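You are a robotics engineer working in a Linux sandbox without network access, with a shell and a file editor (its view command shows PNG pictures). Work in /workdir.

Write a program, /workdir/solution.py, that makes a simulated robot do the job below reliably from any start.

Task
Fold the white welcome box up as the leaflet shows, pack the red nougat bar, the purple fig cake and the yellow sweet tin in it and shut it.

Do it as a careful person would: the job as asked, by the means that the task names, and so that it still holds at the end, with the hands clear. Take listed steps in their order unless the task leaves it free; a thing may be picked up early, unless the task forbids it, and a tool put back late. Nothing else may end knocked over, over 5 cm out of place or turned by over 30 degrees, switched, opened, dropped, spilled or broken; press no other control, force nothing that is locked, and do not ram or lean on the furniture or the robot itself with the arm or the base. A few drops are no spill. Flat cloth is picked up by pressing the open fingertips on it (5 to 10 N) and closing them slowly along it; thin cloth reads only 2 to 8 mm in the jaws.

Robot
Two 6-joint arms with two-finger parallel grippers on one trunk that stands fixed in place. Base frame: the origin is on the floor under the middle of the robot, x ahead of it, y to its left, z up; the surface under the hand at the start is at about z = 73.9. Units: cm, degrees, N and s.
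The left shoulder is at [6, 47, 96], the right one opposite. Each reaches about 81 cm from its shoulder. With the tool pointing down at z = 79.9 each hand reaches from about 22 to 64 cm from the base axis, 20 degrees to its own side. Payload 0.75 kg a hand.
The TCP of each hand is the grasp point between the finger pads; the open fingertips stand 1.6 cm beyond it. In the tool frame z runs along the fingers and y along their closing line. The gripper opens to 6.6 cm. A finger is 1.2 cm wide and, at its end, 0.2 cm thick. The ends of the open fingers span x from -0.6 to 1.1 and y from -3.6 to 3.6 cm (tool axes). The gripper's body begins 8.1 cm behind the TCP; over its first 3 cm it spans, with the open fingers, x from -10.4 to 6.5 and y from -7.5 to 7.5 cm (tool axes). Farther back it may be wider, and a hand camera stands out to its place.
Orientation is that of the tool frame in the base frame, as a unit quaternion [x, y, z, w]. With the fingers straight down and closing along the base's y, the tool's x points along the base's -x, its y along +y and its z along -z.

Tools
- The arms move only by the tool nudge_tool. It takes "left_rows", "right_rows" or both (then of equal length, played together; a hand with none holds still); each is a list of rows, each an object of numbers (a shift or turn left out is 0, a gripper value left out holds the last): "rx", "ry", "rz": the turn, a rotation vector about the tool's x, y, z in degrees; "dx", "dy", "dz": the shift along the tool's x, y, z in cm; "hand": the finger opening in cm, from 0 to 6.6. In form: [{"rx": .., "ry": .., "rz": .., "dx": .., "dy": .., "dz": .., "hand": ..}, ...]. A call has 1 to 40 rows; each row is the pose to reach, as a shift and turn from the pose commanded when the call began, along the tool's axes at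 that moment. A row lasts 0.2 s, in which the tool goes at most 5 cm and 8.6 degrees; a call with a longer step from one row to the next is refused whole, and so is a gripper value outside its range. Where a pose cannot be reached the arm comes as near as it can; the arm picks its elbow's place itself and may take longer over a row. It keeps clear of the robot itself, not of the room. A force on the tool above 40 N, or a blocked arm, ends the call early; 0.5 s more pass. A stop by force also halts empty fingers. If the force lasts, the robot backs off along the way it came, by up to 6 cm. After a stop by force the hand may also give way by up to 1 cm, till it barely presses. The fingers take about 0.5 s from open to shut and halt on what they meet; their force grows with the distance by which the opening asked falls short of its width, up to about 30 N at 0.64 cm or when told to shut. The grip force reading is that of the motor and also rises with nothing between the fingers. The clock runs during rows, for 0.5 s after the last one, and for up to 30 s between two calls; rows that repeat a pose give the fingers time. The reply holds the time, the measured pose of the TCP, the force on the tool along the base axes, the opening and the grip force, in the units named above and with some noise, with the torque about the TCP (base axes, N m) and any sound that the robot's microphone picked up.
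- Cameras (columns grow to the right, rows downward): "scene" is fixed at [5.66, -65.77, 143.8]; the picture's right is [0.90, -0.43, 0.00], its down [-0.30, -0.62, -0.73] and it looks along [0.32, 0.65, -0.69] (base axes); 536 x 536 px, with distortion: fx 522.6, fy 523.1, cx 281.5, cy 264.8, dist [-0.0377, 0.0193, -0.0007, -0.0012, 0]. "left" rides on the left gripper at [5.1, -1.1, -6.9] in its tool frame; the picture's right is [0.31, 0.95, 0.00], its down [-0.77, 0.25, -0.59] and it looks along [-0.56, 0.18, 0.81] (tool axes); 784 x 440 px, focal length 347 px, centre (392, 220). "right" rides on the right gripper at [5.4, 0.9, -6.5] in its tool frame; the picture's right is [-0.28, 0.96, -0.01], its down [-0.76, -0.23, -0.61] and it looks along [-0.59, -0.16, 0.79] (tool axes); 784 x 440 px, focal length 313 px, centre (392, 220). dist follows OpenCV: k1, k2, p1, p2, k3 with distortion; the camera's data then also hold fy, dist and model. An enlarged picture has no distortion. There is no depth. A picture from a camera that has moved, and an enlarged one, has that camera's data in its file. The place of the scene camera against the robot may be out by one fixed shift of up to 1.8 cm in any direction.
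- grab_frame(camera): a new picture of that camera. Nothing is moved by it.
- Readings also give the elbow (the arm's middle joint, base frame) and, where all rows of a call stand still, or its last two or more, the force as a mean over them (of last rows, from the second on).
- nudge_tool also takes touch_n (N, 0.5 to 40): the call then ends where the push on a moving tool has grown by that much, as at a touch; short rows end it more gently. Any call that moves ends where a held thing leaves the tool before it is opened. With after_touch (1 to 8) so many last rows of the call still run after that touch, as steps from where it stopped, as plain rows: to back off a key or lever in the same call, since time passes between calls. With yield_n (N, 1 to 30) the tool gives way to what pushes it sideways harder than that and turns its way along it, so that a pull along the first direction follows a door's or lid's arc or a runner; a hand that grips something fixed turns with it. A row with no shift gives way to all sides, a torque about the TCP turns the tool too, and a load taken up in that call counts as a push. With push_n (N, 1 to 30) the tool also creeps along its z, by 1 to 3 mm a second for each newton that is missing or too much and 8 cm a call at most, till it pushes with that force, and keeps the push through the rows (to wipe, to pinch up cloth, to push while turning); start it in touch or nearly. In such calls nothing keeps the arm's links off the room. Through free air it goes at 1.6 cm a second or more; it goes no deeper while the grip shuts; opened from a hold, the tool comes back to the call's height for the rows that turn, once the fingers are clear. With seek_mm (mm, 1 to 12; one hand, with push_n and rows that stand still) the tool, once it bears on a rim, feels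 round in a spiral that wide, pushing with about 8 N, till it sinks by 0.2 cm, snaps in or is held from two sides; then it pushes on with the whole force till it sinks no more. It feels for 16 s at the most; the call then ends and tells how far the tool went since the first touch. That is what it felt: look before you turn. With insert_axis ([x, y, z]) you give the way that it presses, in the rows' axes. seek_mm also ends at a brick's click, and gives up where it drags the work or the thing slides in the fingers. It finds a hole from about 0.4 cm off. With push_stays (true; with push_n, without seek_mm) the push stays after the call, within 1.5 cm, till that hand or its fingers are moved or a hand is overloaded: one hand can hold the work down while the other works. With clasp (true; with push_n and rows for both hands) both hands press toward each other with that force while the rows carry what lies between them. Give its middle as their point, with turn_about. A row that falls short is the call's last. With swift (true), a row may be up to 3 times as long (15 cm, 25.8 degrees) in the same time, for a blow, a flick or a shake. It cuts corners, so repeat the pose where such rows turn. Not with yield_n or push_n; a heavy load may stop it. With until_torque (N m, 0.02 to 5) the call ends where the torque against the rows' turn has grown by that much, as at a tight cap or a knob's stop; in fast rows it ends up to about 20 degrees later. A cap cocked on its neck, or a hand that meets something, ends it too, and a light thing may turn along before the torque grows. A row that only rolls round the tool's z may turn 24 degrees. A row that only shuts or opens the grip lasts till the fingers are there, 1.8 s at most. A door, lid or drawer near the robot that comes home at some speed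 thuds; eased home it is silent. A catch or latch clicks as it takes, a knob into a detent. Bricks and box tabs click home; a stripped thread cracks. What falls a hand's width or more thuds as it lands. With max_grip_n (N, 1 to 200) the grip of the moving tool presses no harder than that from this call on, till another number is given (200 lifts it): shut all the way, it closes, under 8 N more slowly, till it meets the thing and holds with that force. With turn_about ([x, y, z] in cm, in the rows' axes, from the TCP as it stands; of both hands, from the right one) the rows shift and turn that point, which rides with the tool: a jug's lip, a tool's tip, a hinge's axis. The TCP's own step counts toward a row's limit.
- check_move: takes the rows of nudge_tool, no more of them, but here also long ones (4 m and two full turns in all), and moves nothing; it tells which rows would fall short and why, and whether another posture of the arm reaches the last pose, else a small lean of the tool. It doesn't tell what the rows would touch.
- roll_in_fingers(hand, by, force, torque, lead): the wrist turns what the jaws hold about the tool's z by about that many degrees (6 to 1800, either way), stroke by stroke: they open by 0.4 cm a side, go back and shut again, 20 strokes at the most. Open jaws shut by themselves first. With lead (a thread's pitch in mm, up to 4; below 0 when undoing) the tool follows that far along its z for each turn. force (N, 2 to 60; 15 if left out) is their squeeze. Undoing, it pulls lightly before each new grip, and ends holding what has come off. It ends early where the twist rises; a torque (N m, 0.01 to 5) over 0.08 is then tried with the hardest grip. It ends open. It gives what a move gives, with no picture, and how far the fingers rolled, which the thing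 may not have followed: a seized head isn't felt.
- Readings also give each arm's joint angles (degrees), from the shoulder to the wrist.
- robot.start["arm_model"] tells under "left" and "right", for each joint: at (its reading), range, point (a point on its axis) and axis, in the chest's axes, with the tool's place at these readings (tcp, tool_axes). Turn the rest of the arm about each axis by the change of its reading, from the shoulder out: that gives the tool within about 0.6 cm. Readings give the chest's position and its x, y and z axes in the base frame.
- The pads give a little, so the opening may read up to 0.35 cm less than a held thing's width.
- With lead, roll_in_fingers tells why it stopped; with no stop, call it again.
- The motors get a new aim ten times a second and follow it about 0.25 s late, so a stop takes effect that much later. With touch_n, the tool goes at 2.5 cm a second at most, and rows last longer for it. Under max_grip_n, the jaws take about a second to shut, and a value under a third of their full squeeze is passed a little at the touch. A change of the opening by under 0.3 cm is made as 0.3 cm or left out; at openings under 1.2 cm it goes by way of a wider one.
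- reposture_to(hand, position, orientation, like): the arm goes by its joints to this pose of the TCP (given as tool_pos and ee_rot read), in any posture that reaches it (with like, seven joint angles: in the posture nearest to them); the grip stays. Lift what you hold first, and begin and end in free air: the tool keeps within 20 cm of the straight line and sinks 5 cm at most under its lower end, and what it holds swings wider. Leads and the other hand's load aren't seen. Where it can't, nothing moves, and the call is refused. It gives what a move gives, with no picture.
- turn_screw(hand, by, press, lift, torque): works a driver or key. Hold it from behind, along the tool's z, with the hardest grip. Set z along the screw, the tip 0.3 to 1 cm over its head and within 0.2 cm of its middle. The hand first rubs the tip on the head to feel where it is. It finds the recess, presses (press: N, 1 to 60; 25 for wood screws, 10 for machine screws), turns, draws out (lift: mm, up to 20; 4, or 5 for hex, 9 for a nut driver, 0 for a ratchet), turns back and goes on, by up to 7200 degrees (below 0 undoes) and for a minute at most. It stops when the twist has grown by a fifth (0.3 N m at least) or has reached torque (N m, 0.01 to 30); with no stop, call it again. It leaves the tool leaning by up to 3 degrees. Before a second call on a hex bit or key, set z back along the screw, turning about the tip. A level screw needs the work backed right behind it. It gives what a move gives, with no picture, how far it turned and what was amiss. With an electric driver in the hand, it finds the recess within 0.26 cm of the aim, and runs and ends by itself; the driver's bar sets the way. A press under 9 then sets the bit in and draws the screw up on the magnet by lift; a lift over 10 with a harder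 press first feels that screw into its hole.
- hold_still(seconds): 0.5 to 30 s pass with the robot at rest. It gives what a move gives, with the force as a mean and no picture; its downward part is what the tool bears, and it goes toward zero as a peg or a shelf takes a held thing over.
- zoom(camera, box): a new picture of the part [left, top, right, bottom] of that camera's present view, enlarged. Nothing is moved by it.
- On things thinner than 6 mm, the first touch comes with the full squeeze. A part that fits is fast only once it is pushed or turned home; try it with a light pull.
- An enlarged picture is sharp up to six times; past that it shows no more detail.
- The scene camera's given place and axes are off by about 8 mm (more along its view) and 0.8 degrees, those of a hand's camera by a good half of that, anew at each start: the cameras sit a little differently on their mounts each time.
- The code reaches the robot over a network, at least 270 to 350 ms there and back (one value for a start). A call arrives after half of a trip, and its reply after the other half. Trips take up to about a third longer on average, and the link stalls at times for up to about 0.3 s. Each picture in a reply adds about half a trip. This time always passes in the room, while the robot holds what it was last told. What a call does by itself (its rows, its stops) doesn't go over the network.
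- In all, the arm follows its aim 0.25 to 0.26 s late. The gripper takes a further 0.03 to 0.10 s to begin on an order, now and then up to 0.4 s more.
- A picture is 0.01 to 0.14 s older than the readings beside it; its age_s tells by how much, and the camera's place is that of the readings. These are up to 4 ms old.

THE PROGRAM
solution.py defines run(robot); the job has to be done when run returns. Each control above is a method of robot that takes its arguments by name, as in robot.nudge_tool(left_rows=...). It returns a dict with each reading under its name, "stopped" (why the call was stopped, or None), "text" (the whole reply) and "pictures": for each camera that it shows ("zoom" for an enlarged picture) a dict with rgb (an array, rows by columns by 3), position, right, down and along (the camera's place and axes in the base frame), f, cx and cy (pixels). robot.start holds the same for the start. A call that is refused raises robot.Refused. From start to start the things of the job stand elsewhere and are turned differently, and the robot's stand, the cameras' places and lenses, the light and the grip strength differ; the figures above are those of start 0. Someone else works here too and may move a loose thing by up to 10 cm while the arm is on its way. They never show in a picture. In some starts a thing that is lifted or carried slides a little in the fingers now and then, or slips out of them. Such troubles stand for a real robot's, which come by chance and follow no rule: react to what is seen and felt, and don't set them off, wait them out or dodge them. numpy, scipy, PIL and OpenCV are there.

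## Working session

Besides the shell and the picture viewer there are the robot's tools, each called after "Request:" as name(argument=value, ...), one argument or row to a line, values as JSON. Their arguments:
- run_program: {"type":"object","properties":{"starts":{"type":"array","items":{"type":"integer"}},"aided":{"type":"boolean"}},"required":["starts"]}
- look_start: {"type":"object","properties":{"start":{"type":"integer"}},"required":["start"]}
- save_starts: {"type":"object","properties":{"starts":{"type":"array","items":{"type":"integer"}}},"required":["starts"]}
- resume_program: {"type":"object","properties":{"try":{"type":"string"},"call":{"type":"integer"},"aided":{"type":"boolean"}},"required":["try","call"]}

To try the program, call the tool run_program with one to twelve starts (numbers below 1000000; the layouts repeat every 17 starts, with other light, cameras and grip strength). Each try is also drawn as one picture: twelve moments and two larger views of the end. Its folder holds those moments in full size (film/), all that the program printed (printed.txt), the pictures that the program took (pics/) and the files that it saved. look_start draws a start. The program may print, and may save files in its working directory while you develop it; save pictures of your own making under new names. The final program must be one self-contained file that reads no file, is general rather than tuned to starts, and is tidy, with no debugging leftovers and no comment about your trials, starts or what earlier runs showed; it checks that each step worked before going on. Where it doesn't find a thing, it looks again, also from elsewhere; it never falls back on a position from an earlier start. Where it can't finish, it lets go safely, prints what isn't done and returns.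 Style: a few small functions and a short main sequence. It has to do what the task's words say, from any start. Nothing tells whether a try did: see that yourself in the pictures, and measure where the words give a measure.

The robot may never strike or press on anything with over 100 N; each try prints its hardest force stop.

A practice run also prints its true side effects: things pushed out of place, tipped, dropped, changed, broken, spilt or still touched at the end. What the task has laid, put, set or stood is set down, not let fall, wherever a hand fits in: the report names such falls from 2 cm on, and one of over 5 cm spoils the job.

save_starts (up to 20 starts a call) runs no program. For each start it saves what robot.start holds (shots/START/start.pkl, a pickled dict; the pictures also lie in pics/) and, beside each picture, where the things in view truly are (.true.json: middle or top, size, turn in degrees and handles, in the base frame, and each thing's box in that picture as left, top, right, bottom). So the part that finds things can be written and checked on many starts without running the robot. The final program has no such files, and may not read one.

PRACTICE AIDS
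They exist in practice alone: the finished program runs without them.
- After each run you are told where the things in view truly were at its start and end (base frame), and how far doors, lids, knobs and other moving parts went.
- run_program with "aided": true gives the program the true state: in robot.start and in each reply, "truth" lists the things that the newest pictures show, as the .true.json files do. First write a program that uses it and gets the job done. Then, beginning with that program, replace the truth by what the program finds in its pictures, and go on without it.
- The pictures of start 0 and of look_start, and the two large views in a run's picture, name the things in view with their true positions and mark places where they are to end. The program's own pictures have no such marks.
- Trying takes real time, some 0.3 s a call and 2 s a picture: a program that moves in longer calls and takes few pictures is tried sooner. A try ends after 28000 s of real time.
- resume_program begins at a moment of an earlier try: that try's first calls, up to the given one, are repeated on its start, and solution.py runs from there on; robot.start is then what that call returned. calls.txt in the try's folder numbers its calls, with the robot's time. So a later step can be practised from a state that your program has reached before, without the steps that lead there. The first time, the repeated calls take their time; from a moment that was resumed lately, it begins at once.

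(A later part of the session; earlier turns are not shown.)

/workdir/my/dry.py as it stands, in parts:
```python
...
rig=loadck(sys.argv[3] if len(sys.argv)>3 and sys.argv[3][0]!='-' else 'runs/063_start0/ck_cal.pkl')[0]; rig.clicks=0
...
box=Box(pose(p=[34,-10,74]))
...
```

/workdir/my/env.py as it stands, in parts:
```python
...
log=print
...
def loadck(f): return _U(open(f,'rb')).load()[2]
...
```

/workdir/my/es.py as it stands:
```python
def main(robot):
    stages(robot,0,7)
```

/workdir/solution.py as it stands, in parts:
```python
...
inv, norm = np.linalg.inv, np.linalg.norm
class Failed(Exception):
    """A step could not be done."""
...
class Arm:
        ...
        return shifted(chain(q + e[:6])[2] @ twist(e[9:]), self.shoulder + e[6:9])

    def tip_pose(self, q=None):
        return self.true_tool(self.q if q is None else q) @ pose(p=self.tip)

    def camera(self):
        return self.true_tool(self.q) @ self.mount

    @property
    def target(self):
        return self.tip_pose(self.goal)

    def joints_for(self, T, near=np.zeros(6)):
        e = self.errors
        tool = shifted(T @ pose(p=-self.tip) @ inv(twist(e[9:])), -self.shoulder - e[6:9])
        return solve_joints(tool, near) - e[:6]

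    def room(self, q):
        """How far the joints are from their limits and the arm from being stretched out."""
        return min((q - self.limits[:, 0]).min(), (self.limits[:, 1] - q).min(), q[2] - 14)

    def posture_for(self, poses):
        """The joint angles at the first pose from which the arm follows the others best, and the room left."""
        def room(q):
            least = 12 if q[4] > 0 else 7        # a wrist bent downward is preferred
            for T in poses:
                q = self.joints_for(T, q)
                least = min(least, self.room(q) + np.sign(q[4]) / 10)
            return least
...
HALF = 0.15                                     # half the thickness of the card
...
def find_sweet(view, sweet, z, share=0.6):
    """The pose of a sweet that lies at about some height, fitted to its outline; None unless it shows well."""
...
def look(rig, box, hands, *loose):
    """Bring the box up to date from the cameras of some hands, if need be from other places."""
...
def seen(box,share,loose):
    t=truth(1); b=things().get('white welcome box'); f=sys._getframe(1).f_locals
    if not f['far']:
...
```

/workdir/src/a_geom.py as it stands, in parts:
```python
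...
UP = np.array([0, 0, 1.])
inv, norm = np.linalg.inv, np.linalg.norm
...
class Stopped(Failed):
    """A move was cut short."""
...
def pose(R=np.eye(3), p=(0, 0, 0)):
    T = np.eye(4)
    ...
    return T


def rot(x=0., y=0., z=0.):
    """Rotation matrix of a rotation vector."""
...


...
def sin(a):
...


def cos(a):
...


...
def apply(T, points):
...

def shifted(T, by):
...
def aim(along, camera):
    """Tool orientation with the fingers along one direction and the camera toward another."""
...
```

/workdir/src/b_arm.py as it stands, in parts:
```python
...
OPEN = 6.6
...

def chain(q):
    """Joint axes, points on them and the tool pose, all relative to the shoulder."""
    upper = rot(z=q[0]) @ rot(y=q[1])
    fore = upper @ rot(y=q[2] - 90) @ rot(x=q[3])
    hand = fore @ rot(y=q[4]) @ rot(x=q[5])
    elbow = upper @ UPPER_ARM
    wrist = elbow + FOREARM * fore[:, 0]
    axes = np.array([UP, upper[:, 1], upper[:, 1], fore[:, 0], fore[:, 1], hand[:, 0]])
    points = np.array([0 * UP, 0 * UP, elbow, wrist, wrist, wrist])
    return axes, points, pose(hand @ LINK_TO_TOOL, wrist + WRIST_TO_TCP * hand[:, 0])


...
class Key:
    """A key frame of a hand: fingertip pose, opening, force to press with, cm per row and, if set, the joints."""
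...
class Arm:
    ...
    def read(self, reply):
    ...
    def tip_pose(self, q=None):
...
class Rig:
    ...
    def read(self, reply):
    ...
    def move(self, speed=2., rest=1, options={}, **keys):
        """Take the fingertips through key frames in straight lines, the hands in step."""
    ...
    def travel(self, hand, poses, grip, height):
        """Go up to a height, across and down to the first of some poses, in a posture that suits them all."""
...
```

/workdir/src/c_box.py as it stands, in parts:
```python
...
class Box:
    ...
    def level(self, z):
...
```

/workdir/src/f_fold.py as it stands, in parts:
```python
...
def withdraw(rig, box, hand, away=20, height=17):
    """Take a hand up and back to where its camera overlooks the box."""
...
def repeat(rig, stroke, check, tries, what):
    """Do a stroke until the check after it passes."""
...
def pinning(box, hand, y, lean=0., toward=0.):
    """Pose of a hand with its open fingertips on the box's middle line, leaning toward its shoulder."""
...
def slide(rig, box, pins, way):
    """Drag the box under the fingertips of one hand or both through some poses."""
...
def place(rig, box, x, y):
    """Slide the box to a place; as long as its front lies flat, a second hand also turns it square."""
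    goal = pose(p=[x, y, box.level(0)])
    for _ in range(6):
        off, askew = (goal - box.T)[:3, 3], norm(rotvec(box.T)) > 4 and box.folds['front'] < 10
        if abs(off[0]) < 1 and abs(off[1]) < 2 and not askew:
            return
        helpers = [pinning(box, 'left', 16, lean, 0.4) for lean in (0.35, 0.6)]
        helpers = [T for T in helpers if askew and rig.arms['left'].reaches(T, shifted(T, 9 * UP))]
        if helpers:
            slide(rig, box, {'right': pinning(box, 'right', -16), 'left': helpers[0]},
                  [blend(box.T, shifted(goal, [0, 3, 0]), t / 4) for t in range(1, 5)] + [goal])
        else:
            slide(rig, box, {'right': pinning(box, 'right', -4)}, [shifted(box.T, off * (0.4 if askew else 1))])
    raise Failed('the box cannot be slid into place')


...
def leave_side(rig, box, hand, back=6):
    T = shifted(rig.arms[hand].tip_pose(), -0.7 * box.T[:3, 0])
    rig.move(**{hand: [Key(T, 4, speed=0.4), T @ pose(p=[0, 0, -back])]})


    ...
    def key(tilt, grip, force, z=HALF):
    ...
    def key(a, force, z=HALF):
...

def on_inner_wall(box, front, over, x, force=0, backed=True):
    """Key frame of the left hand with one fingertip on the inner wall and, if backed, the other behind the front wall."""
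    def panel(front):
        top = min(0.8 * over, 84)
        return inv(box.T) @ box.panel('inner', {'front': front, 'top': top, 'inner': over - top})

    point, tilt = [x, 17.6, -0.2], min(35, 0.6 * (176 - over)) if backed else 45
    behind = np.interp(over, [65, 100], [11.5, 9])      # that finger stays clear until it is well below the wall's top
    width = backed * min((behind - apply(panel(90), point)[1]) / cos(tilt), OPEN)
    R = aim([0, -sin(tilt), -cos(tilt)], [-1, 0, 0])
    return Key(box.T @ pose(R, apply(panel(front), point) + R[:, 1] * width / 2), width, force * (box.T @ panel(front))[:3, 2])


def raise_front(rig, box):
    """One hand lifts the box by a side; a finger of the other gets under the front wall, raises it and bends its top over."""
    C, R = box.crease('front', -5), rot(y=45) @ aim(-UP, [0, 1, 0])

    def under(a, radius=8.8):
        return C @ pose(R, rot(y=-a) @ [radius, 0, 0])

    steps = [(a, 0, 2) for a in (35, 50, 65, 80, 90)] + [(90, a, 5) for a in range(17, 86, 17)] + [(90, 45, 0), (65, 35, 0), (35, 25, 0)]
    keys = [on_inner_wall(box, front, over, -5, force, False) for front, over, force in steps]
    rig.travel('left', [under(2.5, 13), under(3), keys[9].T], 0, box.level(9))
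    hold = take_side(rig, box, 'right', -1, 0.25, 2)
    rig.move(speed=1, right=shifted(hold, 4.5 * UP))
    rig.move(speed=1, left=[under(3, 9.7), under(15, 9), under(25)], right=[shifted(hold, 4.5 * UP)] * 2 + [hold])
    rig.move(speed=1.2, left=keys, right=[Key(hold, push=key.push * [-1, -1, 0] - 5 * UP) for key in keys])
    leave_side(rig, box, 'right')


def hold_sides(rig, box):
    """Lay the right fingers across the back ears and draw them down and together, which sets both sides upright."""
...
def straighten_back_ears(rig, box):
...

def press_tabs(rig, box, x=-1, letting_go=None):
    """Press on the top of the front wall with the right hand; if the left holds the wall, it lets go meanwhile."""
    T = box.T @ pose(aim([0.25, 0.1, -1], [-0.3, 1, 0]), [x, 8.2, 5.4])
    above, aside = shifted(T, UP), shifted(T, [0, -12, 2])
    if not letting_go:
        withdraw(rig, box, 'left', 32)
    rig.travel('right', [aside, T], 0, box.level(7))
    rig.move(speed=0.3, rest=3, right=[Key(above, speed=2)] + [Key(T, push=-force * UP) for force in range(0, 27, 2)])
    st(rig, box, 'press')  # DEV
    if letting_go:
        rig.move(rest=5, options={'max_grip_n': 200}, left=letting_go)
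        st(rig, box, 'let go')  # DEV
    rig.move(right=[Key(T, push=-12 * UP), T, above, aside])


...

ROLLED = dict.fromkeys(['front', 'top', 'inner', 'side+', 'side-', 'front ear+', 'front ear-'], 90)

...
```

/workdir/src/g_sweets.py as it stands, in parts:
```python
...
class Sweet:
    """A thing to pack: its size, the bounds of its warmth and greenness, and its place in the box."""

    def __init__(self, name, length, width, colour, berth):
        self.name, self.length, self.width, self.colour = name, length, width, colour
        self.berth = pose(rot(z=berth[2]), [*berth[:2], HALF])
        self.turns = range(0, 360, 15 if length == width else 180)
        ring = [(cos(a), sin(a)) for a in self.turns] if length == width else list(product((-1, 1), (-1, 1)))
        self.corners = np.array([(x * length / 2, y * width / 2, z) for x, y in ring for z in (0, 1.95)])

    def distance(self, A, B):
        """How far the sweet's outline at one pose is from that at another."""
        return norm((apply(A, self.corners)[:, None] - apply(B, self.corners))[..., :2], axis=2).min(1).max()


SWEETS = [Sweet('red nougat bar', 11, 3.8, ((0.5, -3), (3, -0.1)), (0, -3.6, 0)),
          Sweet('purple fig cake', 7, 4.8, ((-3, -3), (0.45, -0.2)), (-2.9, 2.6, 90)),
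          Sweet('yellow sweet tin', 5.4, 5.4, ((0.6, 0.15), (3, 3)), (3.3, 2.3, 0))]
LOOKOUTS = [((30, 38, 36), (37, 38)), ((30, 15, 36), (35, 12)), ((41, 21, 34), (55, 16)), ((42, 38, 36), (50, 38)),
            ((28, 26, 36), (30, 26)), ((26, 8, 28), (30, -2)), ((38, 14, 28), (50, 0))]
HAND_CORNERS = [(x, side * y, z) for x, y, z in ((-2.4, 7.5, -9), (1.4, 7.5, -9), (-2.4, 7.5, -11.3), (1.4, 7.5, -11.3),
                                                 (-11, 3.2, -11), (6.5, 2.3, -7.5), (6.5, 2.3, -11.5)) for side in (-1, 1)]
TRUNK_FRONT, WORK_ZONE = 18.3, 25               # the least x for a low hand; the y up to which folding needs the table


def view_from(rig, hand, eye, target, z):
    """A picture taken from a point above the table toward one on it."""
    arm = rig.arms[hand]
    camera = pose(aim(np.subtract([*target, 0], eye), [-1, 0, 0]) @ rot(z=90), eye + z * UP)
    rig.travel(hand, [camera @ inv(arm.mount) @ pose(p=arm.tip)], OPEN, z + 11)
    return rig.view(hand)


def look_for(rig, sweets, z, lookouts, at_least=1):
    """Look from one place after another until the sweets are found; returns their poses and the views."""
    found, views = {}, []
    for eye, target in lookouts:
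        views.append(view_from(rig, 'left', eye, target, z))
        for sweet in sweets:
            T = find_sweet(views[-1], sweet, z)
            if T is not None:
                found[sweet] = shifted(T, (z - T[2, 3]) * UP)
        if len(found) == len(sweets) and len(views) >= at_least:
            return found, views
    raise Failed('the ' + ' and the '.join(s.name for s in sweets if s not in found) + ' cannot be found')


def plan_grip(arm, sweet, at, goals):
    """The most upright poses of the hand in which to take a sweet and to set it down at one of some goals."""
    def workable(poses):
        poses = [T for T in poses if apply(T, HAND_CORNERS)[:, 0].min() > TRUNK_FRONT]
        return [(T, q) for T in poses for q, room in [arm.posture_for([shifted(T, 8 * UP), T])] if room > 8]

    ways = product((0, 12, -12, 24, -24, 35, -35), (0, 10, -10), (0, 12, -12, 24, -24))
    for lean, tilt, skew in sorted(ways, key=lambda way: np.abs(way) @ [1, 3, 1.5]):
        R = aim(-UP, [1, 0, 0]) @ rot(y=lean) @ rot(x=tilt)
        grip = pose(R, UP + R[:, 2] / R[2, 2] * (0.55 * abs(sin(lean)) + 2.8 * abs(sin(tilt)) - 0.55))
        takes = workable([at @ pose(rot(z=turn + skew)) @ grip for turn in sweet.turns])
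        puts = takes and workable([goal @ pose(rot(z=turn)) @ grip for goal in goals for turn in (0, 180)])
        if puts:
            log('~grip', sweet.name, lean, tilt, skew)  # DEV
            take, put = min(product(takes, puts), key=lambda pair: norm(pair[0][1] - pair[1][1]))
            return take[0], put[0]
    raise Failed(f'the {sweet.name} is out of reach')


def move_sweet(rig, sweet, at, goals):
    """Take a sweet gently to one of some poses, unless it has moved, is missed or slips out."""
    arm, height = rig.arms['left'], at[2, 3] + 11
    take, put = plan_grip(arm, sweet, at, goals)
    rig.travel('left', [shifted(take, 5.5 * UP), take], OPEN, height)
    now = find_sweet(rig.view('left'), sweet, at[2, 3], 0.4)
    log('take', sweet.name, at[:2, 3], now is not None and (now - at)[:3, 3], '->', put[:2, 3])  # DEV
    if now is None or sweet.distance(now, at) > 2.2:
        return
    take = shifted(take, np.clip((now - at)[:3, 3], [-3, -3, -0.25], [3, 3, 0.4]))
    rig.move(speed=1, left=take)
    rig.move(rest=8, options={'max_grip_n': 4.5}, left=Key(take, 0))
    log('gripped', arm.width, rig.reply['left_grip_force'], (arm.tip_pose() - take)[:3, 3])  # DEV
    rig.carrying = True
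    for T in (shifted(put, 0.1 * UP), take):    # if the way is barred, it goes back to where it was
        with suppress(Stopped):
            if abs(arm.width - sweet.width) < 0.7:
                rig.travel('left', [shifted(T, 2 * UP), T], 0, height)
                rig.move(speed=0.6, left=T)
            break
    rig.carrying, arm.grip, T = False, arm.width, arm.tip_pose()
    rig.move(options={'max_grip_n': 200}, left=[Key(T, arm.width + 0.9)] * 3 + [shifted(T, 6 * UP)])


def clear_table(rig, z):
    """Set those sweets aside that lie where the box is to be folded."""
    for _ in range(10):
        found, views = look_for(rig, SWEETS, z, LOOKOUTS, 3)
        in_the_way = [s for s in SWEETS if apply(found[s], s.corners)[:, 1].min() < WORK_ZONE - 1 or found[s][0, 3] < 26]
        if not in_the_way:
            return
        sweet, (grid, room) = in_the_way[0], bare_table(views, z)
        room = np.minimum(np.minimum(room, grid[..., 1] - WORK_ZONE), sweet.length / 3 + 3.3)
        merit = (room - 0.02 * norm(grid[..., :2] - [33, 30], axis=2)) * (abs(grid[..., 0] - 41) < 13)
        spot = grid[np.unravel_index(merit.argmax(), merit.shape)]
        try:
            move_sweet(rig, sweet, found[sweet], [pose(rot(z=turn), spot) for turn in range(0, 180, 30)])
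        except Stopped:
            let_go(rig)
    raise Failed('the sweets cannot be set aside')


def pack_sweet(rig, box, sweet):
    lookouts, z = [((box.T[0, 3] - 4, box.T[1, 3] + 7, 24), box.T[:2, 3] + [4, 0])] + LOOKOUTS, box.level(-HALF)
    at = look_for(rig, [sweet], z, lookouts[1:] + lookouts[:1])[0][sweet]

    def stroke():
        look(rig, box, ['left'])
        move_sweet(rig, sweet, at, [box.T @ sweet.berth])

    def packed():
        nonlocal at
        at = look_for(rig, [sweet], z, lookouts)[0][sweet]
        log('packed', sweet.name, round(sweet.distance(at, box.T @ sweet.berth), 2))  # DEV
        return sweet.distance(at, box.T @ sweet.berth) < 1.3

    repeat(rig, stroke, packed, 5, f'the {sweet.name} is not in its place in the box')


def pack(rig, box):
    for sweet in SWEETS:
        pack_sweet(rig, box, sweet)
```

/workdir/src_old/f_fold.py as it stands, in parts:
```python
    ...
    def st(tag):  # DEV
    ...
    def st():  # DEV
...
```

View /workdir/my/m.png

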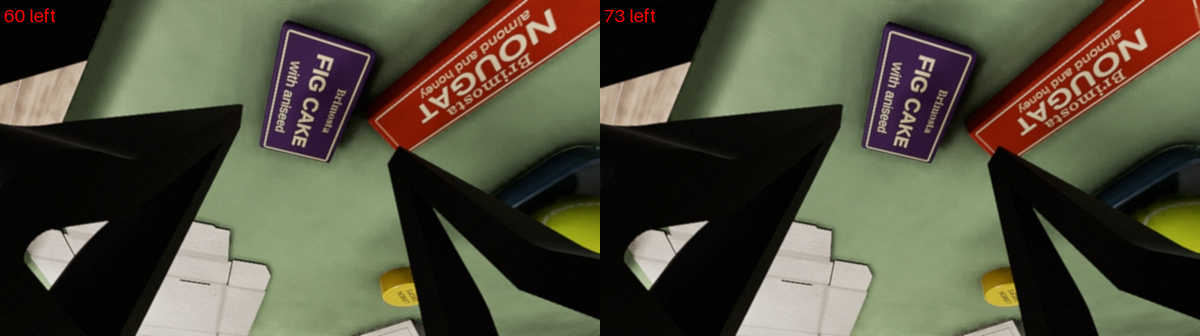

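```bash
cd /workdir && python3 - <<'E'
import re
p='src/f_fold.py'; s=open(p).read()
a=s.index('def on_inner_wall'); b=s.index('def raise_front')
s=s[:a]+'''def on_inner_wall(box, front, over, x, force, lever, backed=True):
    """Key frame of the left hand with one fingertip on the inner wall and, if backed, the other behind the front wall."""
    def panel(front):
        top = min(0.8 * over, 92)
        return inv(box.T) @ box.panel('inner', {'front': front, 'top': top, 'inner': over - top})

    point, tilt = [x, 14.45 + lever, -0.2], min(35, 160 - over) if backed else 45
    behind = np.interp(over, [65, 100], [11.5, 9])      # that finger stays clear until it is well below the wall's top
    width = backed * min((behind - apply(panel(90), point)[1]) / cos(tilt), OPEN)
    R = aim([0, -sin(tilt), -cos(tilt)], [-1, 0, 0])
    push = box.T[:3, :3] @ rot(x=min(front + over, 180)) @ UP
    return Key(box.T @ pose(R, apply(panel(front), point) + R[:, 1] * width / 2), width, force * push)


'''+s[b:]
s=s.replace("on_inner_wall(box, front, over, -5, force, False)","on_inner_wall(box, front, over, -5, force, 3.15, False)")
a=s.index('def press_tabs'); b=s.index('ROLLED = ')
s=s[:a]+'''def press_tabs(rig, box, x=-1, meanwhile=None):
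    """Press on the top of the front wall with the right hand; the left keeps away unless it has something to do meanwhile."""
    T = box.T @ pose(aim([0.25, 0.1, -1], [-0.3, 1, 0]), [x, 8.2, 5.4])
    above, aside = shifted(T, UP), shifted(T, [0, -12, 2])
    if not meanwhile:
        withdraw(rig, box, 'left', 32)
    rig.travel('right', [aside, T], 0, box.level(7))
    rig.move(speed=0.3, rest=3, right=[Key(above, speed=2)] + [Key(T, push=-force * UP) for force in range(0, 29, 2)])
    st(rig, box, 'press')  # DEV
    if meanwhile:
        meanwhile()
        st(rig, box, 'let go')  # DEV
    rig.move(right=[Key(T, push=-12 * UP), T, above, aside])


def roll_front(rig, box):
    """Take the inner wall over the ears and down, squeeze the double wall shut and press its tabs into their slots."""
    def over(a):                                # pressing close to the creases bends the outer one first
        front, force = np.interp(a, [125, 160], [87, 90]), np.interp(a, [50, 90, 125, 160], [3, 8, 8, 2])
        return front, a, 5, force, np.interp(a, [60, 110, 130, 145, 160], [2.1, 1.9, 2.3, 3, 4.6])

    def astride(y, z, grip, tilt=0):
        return Key(box.T @ pose(aim([0, -sin(tilt), -cos(tilt)], [-1, 0, 0]), [5, y, z]), grip)

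    def work_tabs_in():
        for _ in range(3):
            if rig.clicks == clicks:
                rig.move(left=[astride(8.3, 0.7, 1.4)] * 5 + [astride(8.3, 0.7, 0)] * 7)
                st(rig, box, 'work')  # DEV
        rig.move(rest=5, options={'max_grip_n': 200}, left=astride(8.2, 1, 3))

    hook, clicks = np.clip(box.folds['top'] + box.folds['inner'], 32, 100), rig.clicks
    if hook < 80:                               # the front wall is raised by its hook, else from behind
        steps, first = np.linspace([box.folds['front'] - 14, hook - 5, 5, 0, 2.1], over(1.35 * hook), 5), 1.35 * hook
        keys = [on_inner_wall(box, *step) for step in steps]
    else:
        keys, first = [astride(11, 4.7, OPEN, 35), astride(6.3, 5, OPEN, 35)], 100
    keys += [on_inner_wall(box, *over(a)) for a in np.linspace(first, 160, 17)]
    letting_go = hold_sides(rig, box)
    rig.travel('left', [key.T for key in keys[::3]], keys[0].grip, box.level(12))
    for n in (len(keys) - 12, 3, 3, 3): rig.move(speed=1, left=keys[:n]); keys = keys[n:]; st(rig, box, 'roll')  # DEV
    rig.move(speed=1, left=keys)
    st(rig, box, 'rolled')  # DEV
    if (rig.arms['left'].tip_pose() - keys[-1].T)[2, 3] > 1.2:
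        raise Stopped('the inner wall is caught')
    for _ in range(6):                          # rocking the hand walks the tabs along the floor
        rig.move(rest=3, left=[astride(8.3, 0.7, 0, tilt) for tilt in (-3, -3, 1, 6, 11, 11, 5, 0)])
        st(rig, box, 'squeeze')  # DEV
        if rig.arms['left'].width < 1:
            break
    rig.move(options={'max_grip_n': 8}, left=astride(8.3, 0.7, 0))
    rig.move(right=letting_go)
    press_tabs(rig, box, -6, work_tabs_in)
    straighten_back_ears(rig, box)
    rig.move(left=astride(8.2, 8, 3))


'''+s[b:]
s=s.replace('''            slide(rig, box, {'right': pinning(box, 'right', -16), 'left': helpers[0]},''','''            slide(rig, box, {'right': pins[0], 'left': helpers[0]},''')
s=s.replace('''        if helpers:
''','''        pins = [T for T in (pinning(box, 'right', at, 0.02 * (16 + at)) for at in (-16, -12, -8, -5)) if clears_trunk(T)]
        if helpers and pins:
''')
s=s.replace('''    T = shifted(rig.arms[hand].tip_pose(), -0.7 * box.T[:3, 0])
    rig.move(**{hand: [Key(T, 4, speed=0.4), T @ pose(p=[0, 0, -back])]})''','''    eased = shifted(rig.arms[hand].tip_pose(), 0.2 * UP)
    T = shifted(eased, -0.7 * box.T[:3, 0])
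    rig.move(**{hand: [eased, eased, Key(T, 4, speed=0.4), T @ pose(p=[0, 0, -back])]})''')
open(p,'w').write(s)
p='src/g_sweets.py'; s=open(p).read()
a=s.index('HAND_CORNERS = '); b=s.index('def view_from')
s=s[:a]+'''WORK_ZONE = 25                                  # the y up to which folding needs the table


'''+s[b:]
s=s.replace('''        poses = [T for T in poses if apply(T, HAND_CORNERS)[:, 0].min() > TRUNK_FRONT]
        return [(T, q) for T in poses for q''','''        return [(T, q) for T in filter(clears_trunk, poses) for q''')
s=s.replace("repeat(rig, stroke, packed, 5,","repeat(rig, stroke, packed, 8,")
open(p,'w').write(s)
p='src/b_arm.py'; s=open(p).read()
s=s.replace('''

def chain(q):''','''HAND_CORNERS = [(x, side * y, z) for x, y, z in ((-2.4, 7.5, -9), (1.4, 7.5, -9), (-2.4, 7.5, -11.3), (1.4, 7.5, -11.3),
                                                 (-11, 3.2, -11), (6.5, 2.3, -7.5), (6.5, 2.3, -11.5)) for side in (-1, 1)]


def clears_trunk(T):
    """Whether a low hand keeps off the robot's own stand."""
    return apply(T, HAND_CORNERS)[:, 0].min() > 18.3


def chain(q):''',1)
open(p,'w').write(s)
E
sed -n 1,22p src/b_arm.py; cat my/dry.py | head -70; cat my/st.sh
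```

```text
# ---------------------------------------------------------------- arms

UPPER_ARM, FOREARM, WRIST_TO_TCP = np.array([5.955, 0, 30]), 30., 19.974
LINK_TO_TOOL = np.array([[0, 0, 1.], [0, 1, 0], [-1, 0, 0]])
TIP = np.array([0.25, 0, 1.6])                  # middle of the fingertips in the tool frame
OPEN = 6.6
COMPLIANCE = np.array([1.0, 0.2, 0.22, 0.7, 1.3, 4.])       # degrees per N m, joint by joint
HAND_CORNERS = [(x, side * y, z) for x, y, z in ((-2.4, 7.5, -9), (1.4, 7.5, -9), (-2.4, 7.5, -11.3), (1.4, 7.5, -11.3),
                                                 (-11, 3.2, -11), (6.5, 2.3, -7.5), (6.5, 2.3, -11.5)) for side in (-1, 1)]


def clears_trunk(T):
    """Whether a low hand keeps off the robot's own stand."""
    return apply(T, HAND_CORNERS)[:, 0].min() > 18.3


def chain(q):
    """Joint axes, points on them and the tool pose, all relative to the shoulder."""
    upper = rot(z=q[0]) @ rot(y=q[1])
    fore = upper @ rot(y=q[2] - 90) @ rot(x=q[3])
    hand = fore @ rot(y=q[4]) @ rot(x=q[5])
    elbow = upper @ UPPER_ARM
"""dry.py FIRST LAST [CK]: kinematic dry run with clearances"""
import sys
exec(open('/workdir/my/env.py').read())
DRY=True
def boxes(w):
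    B=[((-2.4,1.4),(-7.5,7.5),(8.9,11.3)),((-11,-2),(-3.2,3.2),(10.5,15)),((3.3,6.5),(-2.3,2.3),(7.4,11.5)),((-3,3.5),(-3.7,3.7),(11,24))]
    for s in np.arange(0,9,1.):
        for k in (-1,1): B.append(((-min(.55+.42*(s+.5),3.2),.55+.19*min(s+.5,5)),tuple(sorted((k*w/2,k*(w/2+min(.15+.445*(s+.5),2.7))))),(s,s+1)))
    B=np.array(B,float); B[:,2]=-B[:,2,::-1]; return B
def pts(B): return np.concatenate([np.stack(np.meshgrid(*[np.linspace(a,b,2+int((b-a)/1.5)) for a,b in bb]),-1).reshape(-1,3) for bb in B])
def sdf(B,P):
    d=np.maximum(B[None,:,:,0]-P[:,None],P[:,None]-B[None,:,:,1]); return (norm(np.maximum(d,0),axis=2)+np.minimum(d.max(2),0)).min(1)
G=np.mgrid[-14:14:.5,-35:20:.5].reshape(2,-1).T+.01
PP={n:np.r_[np.c_[G[within_outline(PANELS[n][3],G)],np.zeros(within_outline(PANELS[n][3],G).sum())],EDGE_POINT[EDGE_PANEL==NAMES.index(n)]] for n in NAMES}
def links(a,q):
    p=chain(q)[1]+a.shoulder; return np.r_[np.linspace(p[1],p[2],10),np.linspace(p[2],p[3],12)]
Q={h:[] for h in HANDS}; BOX=[None]; TOT=[0]
_aim=Arm.aim_at
def aim_at(s,q,push): Q[s.name].append(q); return _aim(s,q,push)
Arm.aim_at=aim_at
def send(rig,rows,options={}):
    import inspect
    fr=[f for f in inspect.stack()[2:] if f.function not in('<module>','main','w','repeat','stroke')]
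    box=next((f.frame.f_locals['box'] for f in inspect.stack() if isinstance(f.frame.f_locals.get('box'),Box)),None)
    n=len(next(iter(rows.values()))); TOT[0]+=n*.2+.9
    m=dict(ball=99,hands=99,table=99,plat=99,leaf=99,body=99,fing=99); who={}
    for i in range(n):
        S={}
        for h,a in rig.arms.items():
            q=Q[h][i] if h in rows else a.goal; w=rows[h][i][1] if h in rows else a.grip
            T=a.tip_pose(q); B=boxes(max(w,0)); S[h]=(T,B,apply(T,pts(B)),links(a,q))
        (T1,B1,P1,L1),(T2,B2,P2,L2)=S.values()
        m['hands']=min(m['hands'],sdf(B1,apply(inv(T1),P2)).min(),sdf(B1,apply(inv(T1),L2)).min()-3.3,sdf(B2,apply(inv(T2),L1)).min()-3.3,norm(L1[:,None]-L2,axis=2).min()-6.6)
        for h in rows:
            T,B,P,L=S[h]; z0=box.T[2,3] if box else 74
            m['table']=min(m['table'],apply(T,pts(B[:4]))[:,2].min()-z0,L[:,2].min()-3.3-z0)
            m['plat']=min(m['plat'],np.maximum(P[:,0]-16.8,P[:,2]-87).min(),np.maximum(L[12:,0]-16,L[12:,2]-84).min()-3.3)
            A=np.r_[P,L+[3.3,0,0]]; m['leaf']=min(m['leaf'],np.max([50+(A[:,2]-z0)*.36-A[:,0],A[:,2]-z0-27,A[:,1]-12],0).min())
            m['ball']=min(m['ball'],np.max([46.5-P[:,0],6-P[:,1],P[:,2]-z0-7],0).min())
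            if box:
                F=panel_frames(box.folds)
                for j,nm in enumerate(NAMES):
                    X=apply(inv(T)@box.T@F[j],PP[nm])
                    for k,bb in (('body',B[:4]),('fing',B[4:])):
                        d=sdf(bb,X).min()
                        if k=='body': d=min(d,norm(apply(inv(T),L)[:,None]-X[::5],axis=2).min()-3.3)
                        if d<m[k]: m[k]=d; who[k]=nm
    o=' '.join(f"{k}={v:.1f}{who.get(k,'')}" for k,v in m.items() if v<(LIM if k!='fing' else .6 if fr and fr[0].function=='travel' else -99))
    for h in rows:
        a=rig.arms[h]; q=np.array(Q[h]); r=min(a.room(x) for x in q); pm=abs(q[:,4]).min()
        if r<8: o+=f' {h} room={r:.0f} {np.round(min(q,key=a.room))}'
        if pm<15: o+=f' {h} pitch={pm:.0f}'
        if '-q' in sys.argv: print(h,np.round(q[::3]).astype(int).tolist())
        a.q=a.goal; a.grip=rows[h][-1][1]; a.width=max(a.grip,.2); Q[h].clear()
    if o or '-v' in sys.argv: print('>'.join(f.function for f in fr[::-1]),''.join(h[0] for h in rows),n,o,[np.round(rig.arms[h].q).astype(int).tolist() for h in rows] if '-v' in sys.argv else '')
LIM=2.2
Rig.send=send; Rig.view=lambda s,c:None
log=lambda *a:print(*a) if 'STOP' in a[0] else None
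def after(name,f):
    g=globals()[name]
    def w(rig,box,*a,**k):
        r=g(rig,box,*a,**k); f(rig,box,*a); return r
    globals()[name]=w
track=lambda *a:True; likeliest=lambda *a:{}
after('prise',lambda r,b,n,*a:b.folds.update({n:23 if 'ear' in n else b.folds[n]+18 if 'side' in n else 36}))
after('overfold',lambda r,b,n,al,L,f,top,*a:b.folds.update({n:{115:56,135:64,140:67,150:77}.get(top,95)},**({'back ear'+n[-1]:5} if 'side' in n else {})))
after('tuck_ear',lambda r,b,h,n:b.folds.update({n:89}))
after('raise_front',lambda r,b:b.folds.update(front=47,top=22,inner=12))
after('roll_front',lambda r,b:b.folds.update(ROLLED))
after('press_tabs',lambda r,b,*a:setattr(r,'clicks',2))
#!/bin/bash
# st.sh FIRST LAST [RUNDIR..] : dev build running stages FIRST..LAST (resume from one of the RUNDIRs' checkpoints)
cd /workdir; printf "def main(robot):\n    stages(robot,$1,$2)\n$EXTRA\n" > my/es.py; k=$(($1-1)); shift 2; cks=
for d in "$@"; do cks="$cks runs/$d/ck_$k.pkl"; echo $d $(grep "CHECKPOINT $k" runs/$d/log.txt); done
python3 my/build.py my/es.py $cks
```

```bash
cd /workdir && cat src/d_see.py; sed -n '/def find_sweet/,$p' src/e_track.py; python3 my/dry.py 3 3 | awk '!s[$0]++'
```

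```text
# ---------------------------------------------------------------- seeing

def camera_pose(picture):
    U, _, V = np.linalg.svd(np.c_[picture['right'], picture['down'], picture['along']])
    return pose(U @ V, picture['position'])


def sample(image, pixels):
    return cv2.remap(image, np.float32(pixels - 0.5), None, cv2.INTER_LINEAR, borderMode=cv2.BORDER_REPLICATE)


class View:
    """A picture with the pose of its camera."""

    def __init__(self, picture, T):
        self.T, self.f, self.centre = T, picture['f'], np.array([picture['cx'], picture['cy']])
        self.rgb = cv2.GaussianBlur(np.float32(picture['rgb']), (0, 0), 0.7)
        self.size = np.array(self.rgb.shape[1::-1])
        r, g, b = np.moveaxis(np.log(self.rgb + 25), 2, 0)
        self.green = g - (r + b) / 2
        self.tint = np.dstack([r - b, self.green])
        self.white = (r + b) / 2 - np.clip(self.green, -0.15, 0.3)
        black = np.uint8((self.rgb.max(2) < 60) & (abs(self.green + 0.03) < 0.12))
        self.robot = cv2.dilate(cv2.morphologyEx(black, cv2.MORPH_OPEN, np.ones((15, 15))), np.ones((7, 7))) > 0

    def project(self, points, T=None):
        d = apply(inv(self.T if T is None else T), points)
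        return self.centre + self.f * d[..., :2] / np.maximum(d[..., 2:], 1e-3)

    def on_plane(self, pixels, z):
        rays = np.c_[(pixels - self.centre) / self.f, np.ones(len(pixels))] @ self.T[:3, :3].T
        return self.T[:3, 3] + rays * ((z - self.T[2, 3]) / np.minimum(rays[:, 2:], -0.05))

    def shows(self, pixels):
        """Whether pixels lie in the picture and off the robot's own black parts."""
        inside = (abs(pixels - self.size / 2) < self.size / 2 - 3).all(-1)
        u, v = np.moveaxis(np.where(inside[..., None], pixels, 0).astype(int), -1, 0)
        return inside & ~self.robot[v, u]

    def edge_pixels(self, frames, which, T=None):
        """Where edge points lie in the picture, and their outward normals there."""
        at, along, out = (self.project(edge_points(frames, which, 0.05 * d), T)
                          for d in (0, EDGE_TANGENT[which], EDGE_NORMAL[which]))
        normal = (along - at)[:, ::-1] * [1, -1]
        normal /= norm(normal, axis=1)[:, None] + 1e-9
        return at, normal * np.sign(np.sum(normal * (out - at), 1))[:, None]

    def find_edges(self, pixels, normals, reach):
        """How far along each normal the white ends, and how clearly."""
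        s = np.arange(-1.5 * reach - 1.5, 1.5 * reach + 1.6, 0.5)
        profile = sample(self.white, pixels[:, None] + normals[:, None] * s[:, None])
        drop, s = (profile[:, :-4] - profile[:, 4:]) / 2, s[3:-3]
        before, here, after = drop[:, :-2], drop[:, 1:-1], drop[:, 2:]
        peak = (here > before) & (here >= after)
        best = np.arange(len(pixels)), (np.minimum(here, 0.12) * peak * np.exp(-0.5 * (s / reach) ** 2)).argmax(1)
        fine = np.clip((before - after)[best] / ((before - 2 * here + after)[best] - 1e-9), -1, 1) / 4
        return s[best[1]] + fine, np.clip((here[best] - 0.025) / 0.04, 0, 1) * peak[best]

    def edge_maps(self, blur):
        """For 16 directions, how near each pixel is to an edge where the white ends in that direction."""
        smooth = cv2.GaussianBlur(self.white, (0, 0), 0.8)
        gx, gy = cv2.Sobel(smooth, -1, 1, 0) / 8, cv2.Sobel(smooth, -1, 0, 1) / 8
        slope = np.hypot(gx, gy) + 1e-6
        strength = np.clip((slope - 0.015) / 0.04, 0, 1) * ~self.robot
        maps = [np.float32(strength * (gx * cos(a) + gy * sin(a) < -0.9 * slope)) for a in np.arange(16) * 22.5]
        return np.array([cv2.GaussianBlur(cv2.dilate(m, np.ones((2 * blur - 1,) * 2)), (0, 0), blur) for m in maps])

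    def edge_match(self, maps, pixels, normals):
        shown = self.shows(pixels)
        u, v = np.moveaxis(np.where(shown[..., None], pixels, 0).astype(int), -1, 0)
        return maps[np.round(atan2(normals[..., 1], normals[..., 0]) / 22.5).astype(int) % 16, v, u] * shown, shown

    def silhouette(self, frames, without=()):
        """Where the box, bar some panels, covers the picture at a quarter of its size."""
        mask = np.zeros(self.size[::-1] // 4, np.uint8)
        for i, panel in enumerate(PANELS.values()):
            if i not in without:
                corners = self.project(apply(frames[i], [(*corner, 0) for corner in panel[3]]))
                cv2.fillPoly(mask, [np.int32(np.clip(2 * corners - 4, -1e5, 1e5))], 1, shift=3)
        return mask

    def card_map(self, silhouette):
        """1 where the picture has the colour found in a silhouette, -1 where it has another."""
        r, g, b = np.log(cv2.split(cv2.resize(self.rgb + 5, None, None, 0.25, 0.25, cv2.INTER_AREA)))
        tint, free = np.dstack([(r - b) / 3, g - (r + b) / 2]), ~self.robot[2::4, 2::4]
        on, around = free & (silhouette > 0), free & (cv2.dilate(silhouette, np.ones((41, 41))) > silhouette)
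        if not (on.any() and around.any()):
            return 0 * r
        unlike = norm(tint - np.median(tint[on], 0), axis=2)
        return np.clip(2.4 - 4 * unlike / max(np.percentile(unlike[around], 75), 0.1), -1, 1) * free


def fit_edges(views, model, x, spread, reaches=(12, 9, 7, 5, 4, 3, 2, 1.5, 1.5)):
    """Fit model(x) = (panel frames, camera poses) to the cut edges in the views, x being 0 +- spread beforehand.

    Returns x, its information matrix and the share of the edges in sight that fit."""
    prior = np.diag(1 / np.asarray(spread, float) ** 2)
    for reach in reaches:
        frames, cameras = model(x)
        nudged = [model(x + 0.01 * d) for d in np.eye(len(x))]
        J, found = [np.zeros((0, len(x)))], [np.zeros((2, 0))]
        for i, view in enumerate(views):
            which = edges_in_sight(frames, cameras[i][:3, 3])
            which = which[view.shows(view.project(edge_points(frames, which), cameras[i]))]
            if len(which):
                at, normal = view.edge_pixels(frames, which, cameras[i])
                J.append(np.transpose([np.sum((view.project(edge_points(F, which), C[i]) - at) * normal, 1) / 0.01
                                       for F, C in nudged]))
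                found.append(view.find_edges(at, normal, reach))
        J, (miss, clear) = np.vstack(J), np.hstack(found)
        step = np.zeros(len(x))
        for _ in range(5):
            weight = clear / (1 + ((miss - J @ step) * 2.5 / reach) ** 2) ** 2 / (reach / 2) ** 2
            information = J.T @ (J * weight[:, None])
            step = np.linalg.solve(information + prior, J.T @ (weight * miss) - prior @ x)
        x = x + step
    return x, information, np.sum((clear > 0.5) & (abs(miss - J @ step) < 1.3)) / max(len(miss), 200)


def find_blank(view, z):
    """Rough pose of the flat blank: its shape is matched to what is white, with green table around it."""
    grid = np.stack([*np.mgrid[-30:110:0.5, -85:75:0.5], np.full((280, 320), z)], -1)
    pixels = view.project(grid)
    known = view.shows(pixels) & (grid[..., 0] > 17) & (norm(grid[..., :2] - view.T[:2, 3], axis=2) < 60)
    lit = known & (sample(view.rgb.max(2), pixels) > 80)
    green = np.uint8(np.clip(500 * sample(view.green, pixels) + 100, 0, 255))
    split = cv2.threshold(green[lit], 0, 255, cv2.THRESH_OTSU)[0]
    card = np.float32(lit * np.where(green > split, -1, 1))
    best = (-np.inf,)
    for turn in range(-180, 180, 3):
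        shape = np.zeros((161, 161), np.float32)
        for panel in PANELS.values():
            corners = (np.array(panel[3]) @ rot(z=turn)[:2, :2].T)[:, ::-1] * 2 + 80
            cv2.fillPoly(shape, [np.int32(np.round(corners * 8))], 1, shift=3)
        shape = 3 * shape - 2 * cv2.dilate(shape, np.ones((11, 11)))
        _, score, _, (j, i) = cv2.minMaxLoc(cv2.matchTemplate(card, shape, cv2.TM_CCORR))
        best = max(best, (score, turn, i + 80, j + 80))
    return pose(rot(z=best[1]), grid[best[2:]])


def camera_over_blank(view, box):
    """The camera's pose in the flat blank's frame, its information matrix and the share of edge that fits."""
    flat, guess = panel_frames({}), inv(box) @ view.T
    which = edges_in_sight(flat, guess[:3, 3])[::2]
    at, normals = view.edge_pixels(flat, which, guess)
    near = (abs(at - view.size / 2) < view.size / 2 + 40).all(1)
    turns = np.mgrid[-6:6:17j, -6:6:17j, -6:6:7j].reshape(3, -1).T
    rays = apply(inv(guess), EDGE_POINT[which[near]]) @ Rotation.from_rotvec(np.radians(turns)).as_matrix()
    score = view.edge_match(view.edge_maps(3), view.centre + view.f * rays[..., :2] / rays[..., 2:], normals[near])[0]
    x, information, share = fit_edges([view], lambda x: (flat, [guess @ twist(x)]),
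                                      np.r_[turns[score.sum(1).argmax()], 0, 0, 0], [8, 8, 8, 4, 4, 4])
    return guess @ twist(x), information, share


def find_sweet(view, sweet, z, share=0.6):
    """The pose of a sweet that lies at about some height, fitted to its outline; None unless it shows well."""
    def outline(x):
        pixels = view.project(apply(pose(rot(z=x[3]), x[:3]), sweet.corners))
        pixels = pixels[cv2.convexHull(np.float32(pixels), returnPoints=False)[:, 0]]
        return pixels, np.roll(pixels, -1, 0) - pixels

    def misfit(x, rim):
        corners, sides = outline(x)
        normals = sides[:, ::-1] * [1, -1] / norm(sides, axis=1)[:, None]
        return np.r_[np.sum((rim[:, None] - corners) * normals, 2).max(1), (x[2] - z) * 25]

    for hull, rim in coloured_blobs(view, sweet.colour):
        middle, (a, b), turn = cv2.minAreaRect(np.float32(view.on_plane(hull, z + 1.5)[:, :2]))
        fit = least_squares(misfit, [*middle, z, turn + 90 * (b > a)], loss='soft_l1', args=(rim,))
        miss = np.percentile(abs(fit.fun), 85) * norm(fit.x[:3] - view.T[:3, 3]) / view.f
        shown = 2 * len(rim) / norm(outline(fit.x)[1], axis=1).sum()
        log('~  sweet', sweet.name, fit.x - [0, 0, z, 0], round(miss, 2), round(shown, 2))  # DEV
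        if miss < 0.35 and shown > share and abs(fit.x[2] - z) < 1:
            return pose(rot(z=fit.x[3]), fit.x[:3])
    return None


def bare_table(views, z):
    """Points on the left half of the table's plane, and how far bare table extends round each."""
    grid = np.stack([*np.mgrid[15:70:0.5, 0:65:0.5], np.full((110, 130), z)], -1)
    middle, bare = norm(grid[..., :2] - [42, 25], axis=2) < 13, np.zeros(grid.shape[:2], bool)
    for view in views:
        pixels = view.project(grid)
        shown = view.shows(pixels)
        colour = sample(cv2.blur(view.tint, (3, 3)), pixels)
        if (shown & middle).any():
            bare |= shown & (abs(colour - np.median(colour[shown & middle], 0)) < [0.15, 0.045]).all(2)
    bare = cv2.medianBlur(np.uint8(np.pad(bare[1:-1, 1:-1], 1)), 3)
    return grid, cv2.distanceTransform(bare, cv2.DIST_L2, 5) / 2


-- roll the front wall over 6
fold_front>raise_front>travel l 20 table=1.6 
fold_front>raise_front>take_side>travel r 27 plat=1.8 
fold_front>raise_front>take_side r 6 plat=2.1 
fold_front>raise_front lr 13 table=1.5 
fold_front>raise_front>leave_side r 8 plat=1.8 
fold_front>place>slide r 8 body=1.2inner 
fold_front>place>slide r 3 body=1.2inner 
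fold_front>roll_front>hold_sides r 14 table=1.5 body=1.5lid 
fold_front>roll_front l 15 body=1.2inner 
fold_front>roll_front l 4 body=0.4inner 
fold_front>roll_front l 4 body=-0.4inner 
fold_front>roll_front l 6 body=-0.7inner 
fold_front>roll_front l 7 body=0.3inner 
fold_front>roll_front l 11 body=-0.6inner 
fold_front>roll_front l 2 body=0.2inner 
fold_front>roll_front r 6 table=1.5 body=1.5lid 
fold_front>roll_front>press_tabs r 28 hands=2.0 plat=2.1 
fold_front>roll_front>press_tabs>work_tabs_in l 13 hands=2.0 body=0.2inner 
fold_front>roll_front>press_tabs>work_tabs_in l 6 hands=2.0 body=0.5inner 
fold_front>roll_front>press_tabs r 11 hands=2.0 plat=2.1 
time [164.09999999999994]
```

```bash
cd /workdir && python3 - <<'E'
p='src/g_sweets.py'; s=open(p).read()
s=s.replace('''    """A thing to pack: its size, the bounds of its warmth and greenness, and its place in the box."""''','''    """A thing to pack: its size, the bounds of its warmth and greenness, its place in the box and where it was seen."""''')
s=s.replace('''        self.berth = pose(rot(z=berth[2]), [*berth[:2], HALF])
''','''        self.berth, self.at = pose(rot(z=berth[2]), [*berth[:2], HALF]), None
''')
s=s.replace('''    def distance(self, A, B):
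        """How far the sweet's outline at one pose is from that at another."""
        return norm((apply(A, self.corners)[:, None] - apply(B, self.corners))[..., :2], axis=2).min(1).max()
''','''    @property
    def outline(self):
        return np.float32(apply(self.at, self.corners)[:, :2])

    def distance(self, T):
        """How far the sweet's outline is from that at another pose."""
        return norm(self.outline[:, None] - apply(T, self.corners)[:, :2], axis=2).min(1).max()

    def gap(self, T):
        """How far the open fingertips of a hand at some pose are from the sweet."""
        tips = apply(T, list(product((-0.6, 0.6), (-3.4, 3.4), [0])))[:, :2]
        return -max(cv2.pointPolygonTest(cv2.convexHull(self.outline), tip.tolist(), True) for tip in tips)
''')
a=s.index('def look_for'); b=s.index('def move_sweet')
s=s[:a]+'''def look_for(rig, sweets, z, lookouts, at_least=1):
    """Look from one place after another until some sweets are found; returns the views."""
    missing, views = set(sweets), []
    for eye, target in lookouts:
        views.append(view_from(rig, 'left', eye, target, z))
        for sweet in SWEETS:
            T = find_sweet(views[-1], sweet, z)
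            if T is not None:
                sweet.at = shifted(T, (z - T[2, 3]) * UP)
                missing.discard(sweet)
        if not missing and len(views) >= at_least:
            return views
    raise Failed('the ' + ' and the '.join(sweet.name for sweet in missing) + ' cannot be found')


def plan_grip(arm, sweet, goals):
    """The plainest poses of the hand in which to take a sweet clear of the others and to set it down at one of some goals."""
    def workable(poses):
        return [(T, q) for T in filter(clears_trunk, poses) for q, room in [arm.posture_for([shifted(T, 8 * UP), T])] if room > 8]

    spare = (sweet.length > sweet.width) * (sweet.length / 2 - 1.3)
    ways = product((0, 12, -12, 24, -24, 35, -35), (0, 10, -10), (0, 12, -12, 24, -24), {*np.linspace(-spare, spare, 5)}, (0, 0.6, 9))
    for lean, tilt, skew, along, crowding in sorted(ways, key=lambda way: np.abs(way) @ [1, 3, 1.5, 10, 100]):
        R = aim(-UP, [1, 0, 0]) @ rot(y=lean) @ rot(x=tilt)
        grip = pose(R, UP + R[:, 2] / R[2, 2] * (0.55 * abs(sin(lean)) + 2.8 * abs(sin(tilt)) - 0.55))
        takes = [sweet.at @ pose(rot(z=turn)) @ pose(rot(z=skew), [along, 0, 0]) @ grip for turn in sweet.turns]
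        takes = workable(T for T in takes if all(other.gap(T) > 1 - crowding for other in SWEETS if other is not sweet))
        puts = takes and workable(goal @ pose(rot(z=turn)) @ pose(p=[along, 0, 0]) @ grip for goal in goals for turn in (0, 180))
        if puts:
            log('~grip', sweet.name, lean, tilt, skew, along, crowding)  # DEV
            take, put = min(product(takes, puts), key=lambda pair: norm(pair[0][1] - pair[1][1]))
            return take[0], put[0]
    raise Failed(f'the {sweet.name} is out of reach')


'''+s[b:]
s=s.replace("def move_sweet(rig, sweet, at, goals):","def move_sweet(rig, sweet, goals):")
s=s.replace('''    arm, height = rig.arms['left'], at[2, 3] + 11
    take, put = plan_grip(arm, sweet, at, goals)''','''    arm, at, height = rig.arms['left'], sweet.at, sweet.at[2, 3] + 11
    take, put = plan_grip(arm, sweet, goals)''')
s=s.replace("sweet.distance(now, at) > 2.2","sweet.distance(now) > 2.2")
s=s.replace('''        found, views = look_for(rig, SWEETS, z, LOOKOUTS, 3)
        in_the_way = [s for s in SWEETS if apply(found[s], s.corners)[:, 1].min() < WORK_ZONE - 1 or found[s][0, 3] < 26]''','''        views = look_for(rig, SWEETS, z, LOOKOUTS, 3)
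        in_the_way = [sweet for sweet in SWEETS if sweet.outline[:, 1].min() < WORK_ZONE - 1 or sweet.at[0, 3] < 26]''')
s=s.replace("move_sweet(rig, sweet, found[sweet], [","move_sweet(rig, sweet, [")
a=s.index('def pack_sweet'); b=s.index('def pack(')
s=s[:a]+'''def pack_sweet(rig, box, sweet):
    over_box, z = [((box.T[0, 3] - 4, box.T[1, 3] + 7, 24), box.T[:2, 3] + [4, 0])], box.level(-HALF)

    def stroke():
        look(rig, box, ['left'])
        move_sweet(rig, sweet, [box.T @ sweet.berth])

    def packed():
        look_for(rig, [sweet], z, over_box + LOOKOUTS)
        log('packed', sweet.name, round(sweet.distance(box.T @ sweet.berth), 2))  # DEV
        return sweet.distance(box.T @ sweet.berth) < 1.3

    look_for(rig, [sweet], z, LOOKOUTS + over_box)
    repeat(rig, stroke, packed, 8, f'the {sweet.name} is not in its place in the box')


'''+s[b:]
open(p,'w').write(s)
E
cat > my/t2.py <<'E'
exec(open('/workdir/my/env.py').read())
DRY=True; log=print
rig,box=loadck('runs/071_start9/ck_0.pkl')[2] if isinstance(loadck('runs/071_start9/ck_0.pkl')[0],int) else loadck('runs/071_start9/ck_0.pkl')
z=73
SWEETS[0].at=pose(rot(z=55),[38,32,z]); SWEETS[1].at=pose(rot(z=0),[33.8,24,z]); SWEETS[2].at=pose(p=[56.5,16.3,z])
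for s in SWEETS:
    t=time.time(); a,b=plan_grip(rig.arms['left'],s,[pose(rot(z=k),[30,34,z]) for k in range(0,180,30)]); print(a[:3,3],b[:3,3],time.time()-t)
E
python3 my/t2.py; my/st.sh 0 7; wc -l solution.py
```

```text
~grip red nougat bar 0 0 0 0.0 0
[38.   32.   73.45] [30.   34.   73.45] 0.008530616760253906
~grip purple fig cake 0 0 0 2.2 0
[31.6  24.   73.45] [27.8  34.   73.45] 0.008625030517578125
~grip yellow sweet tin 12 0 0 0.0 0
[56.55 16.22 73.56] [30.05 33.92 73.56] 0.02194809913635254
1645 solution.py
```

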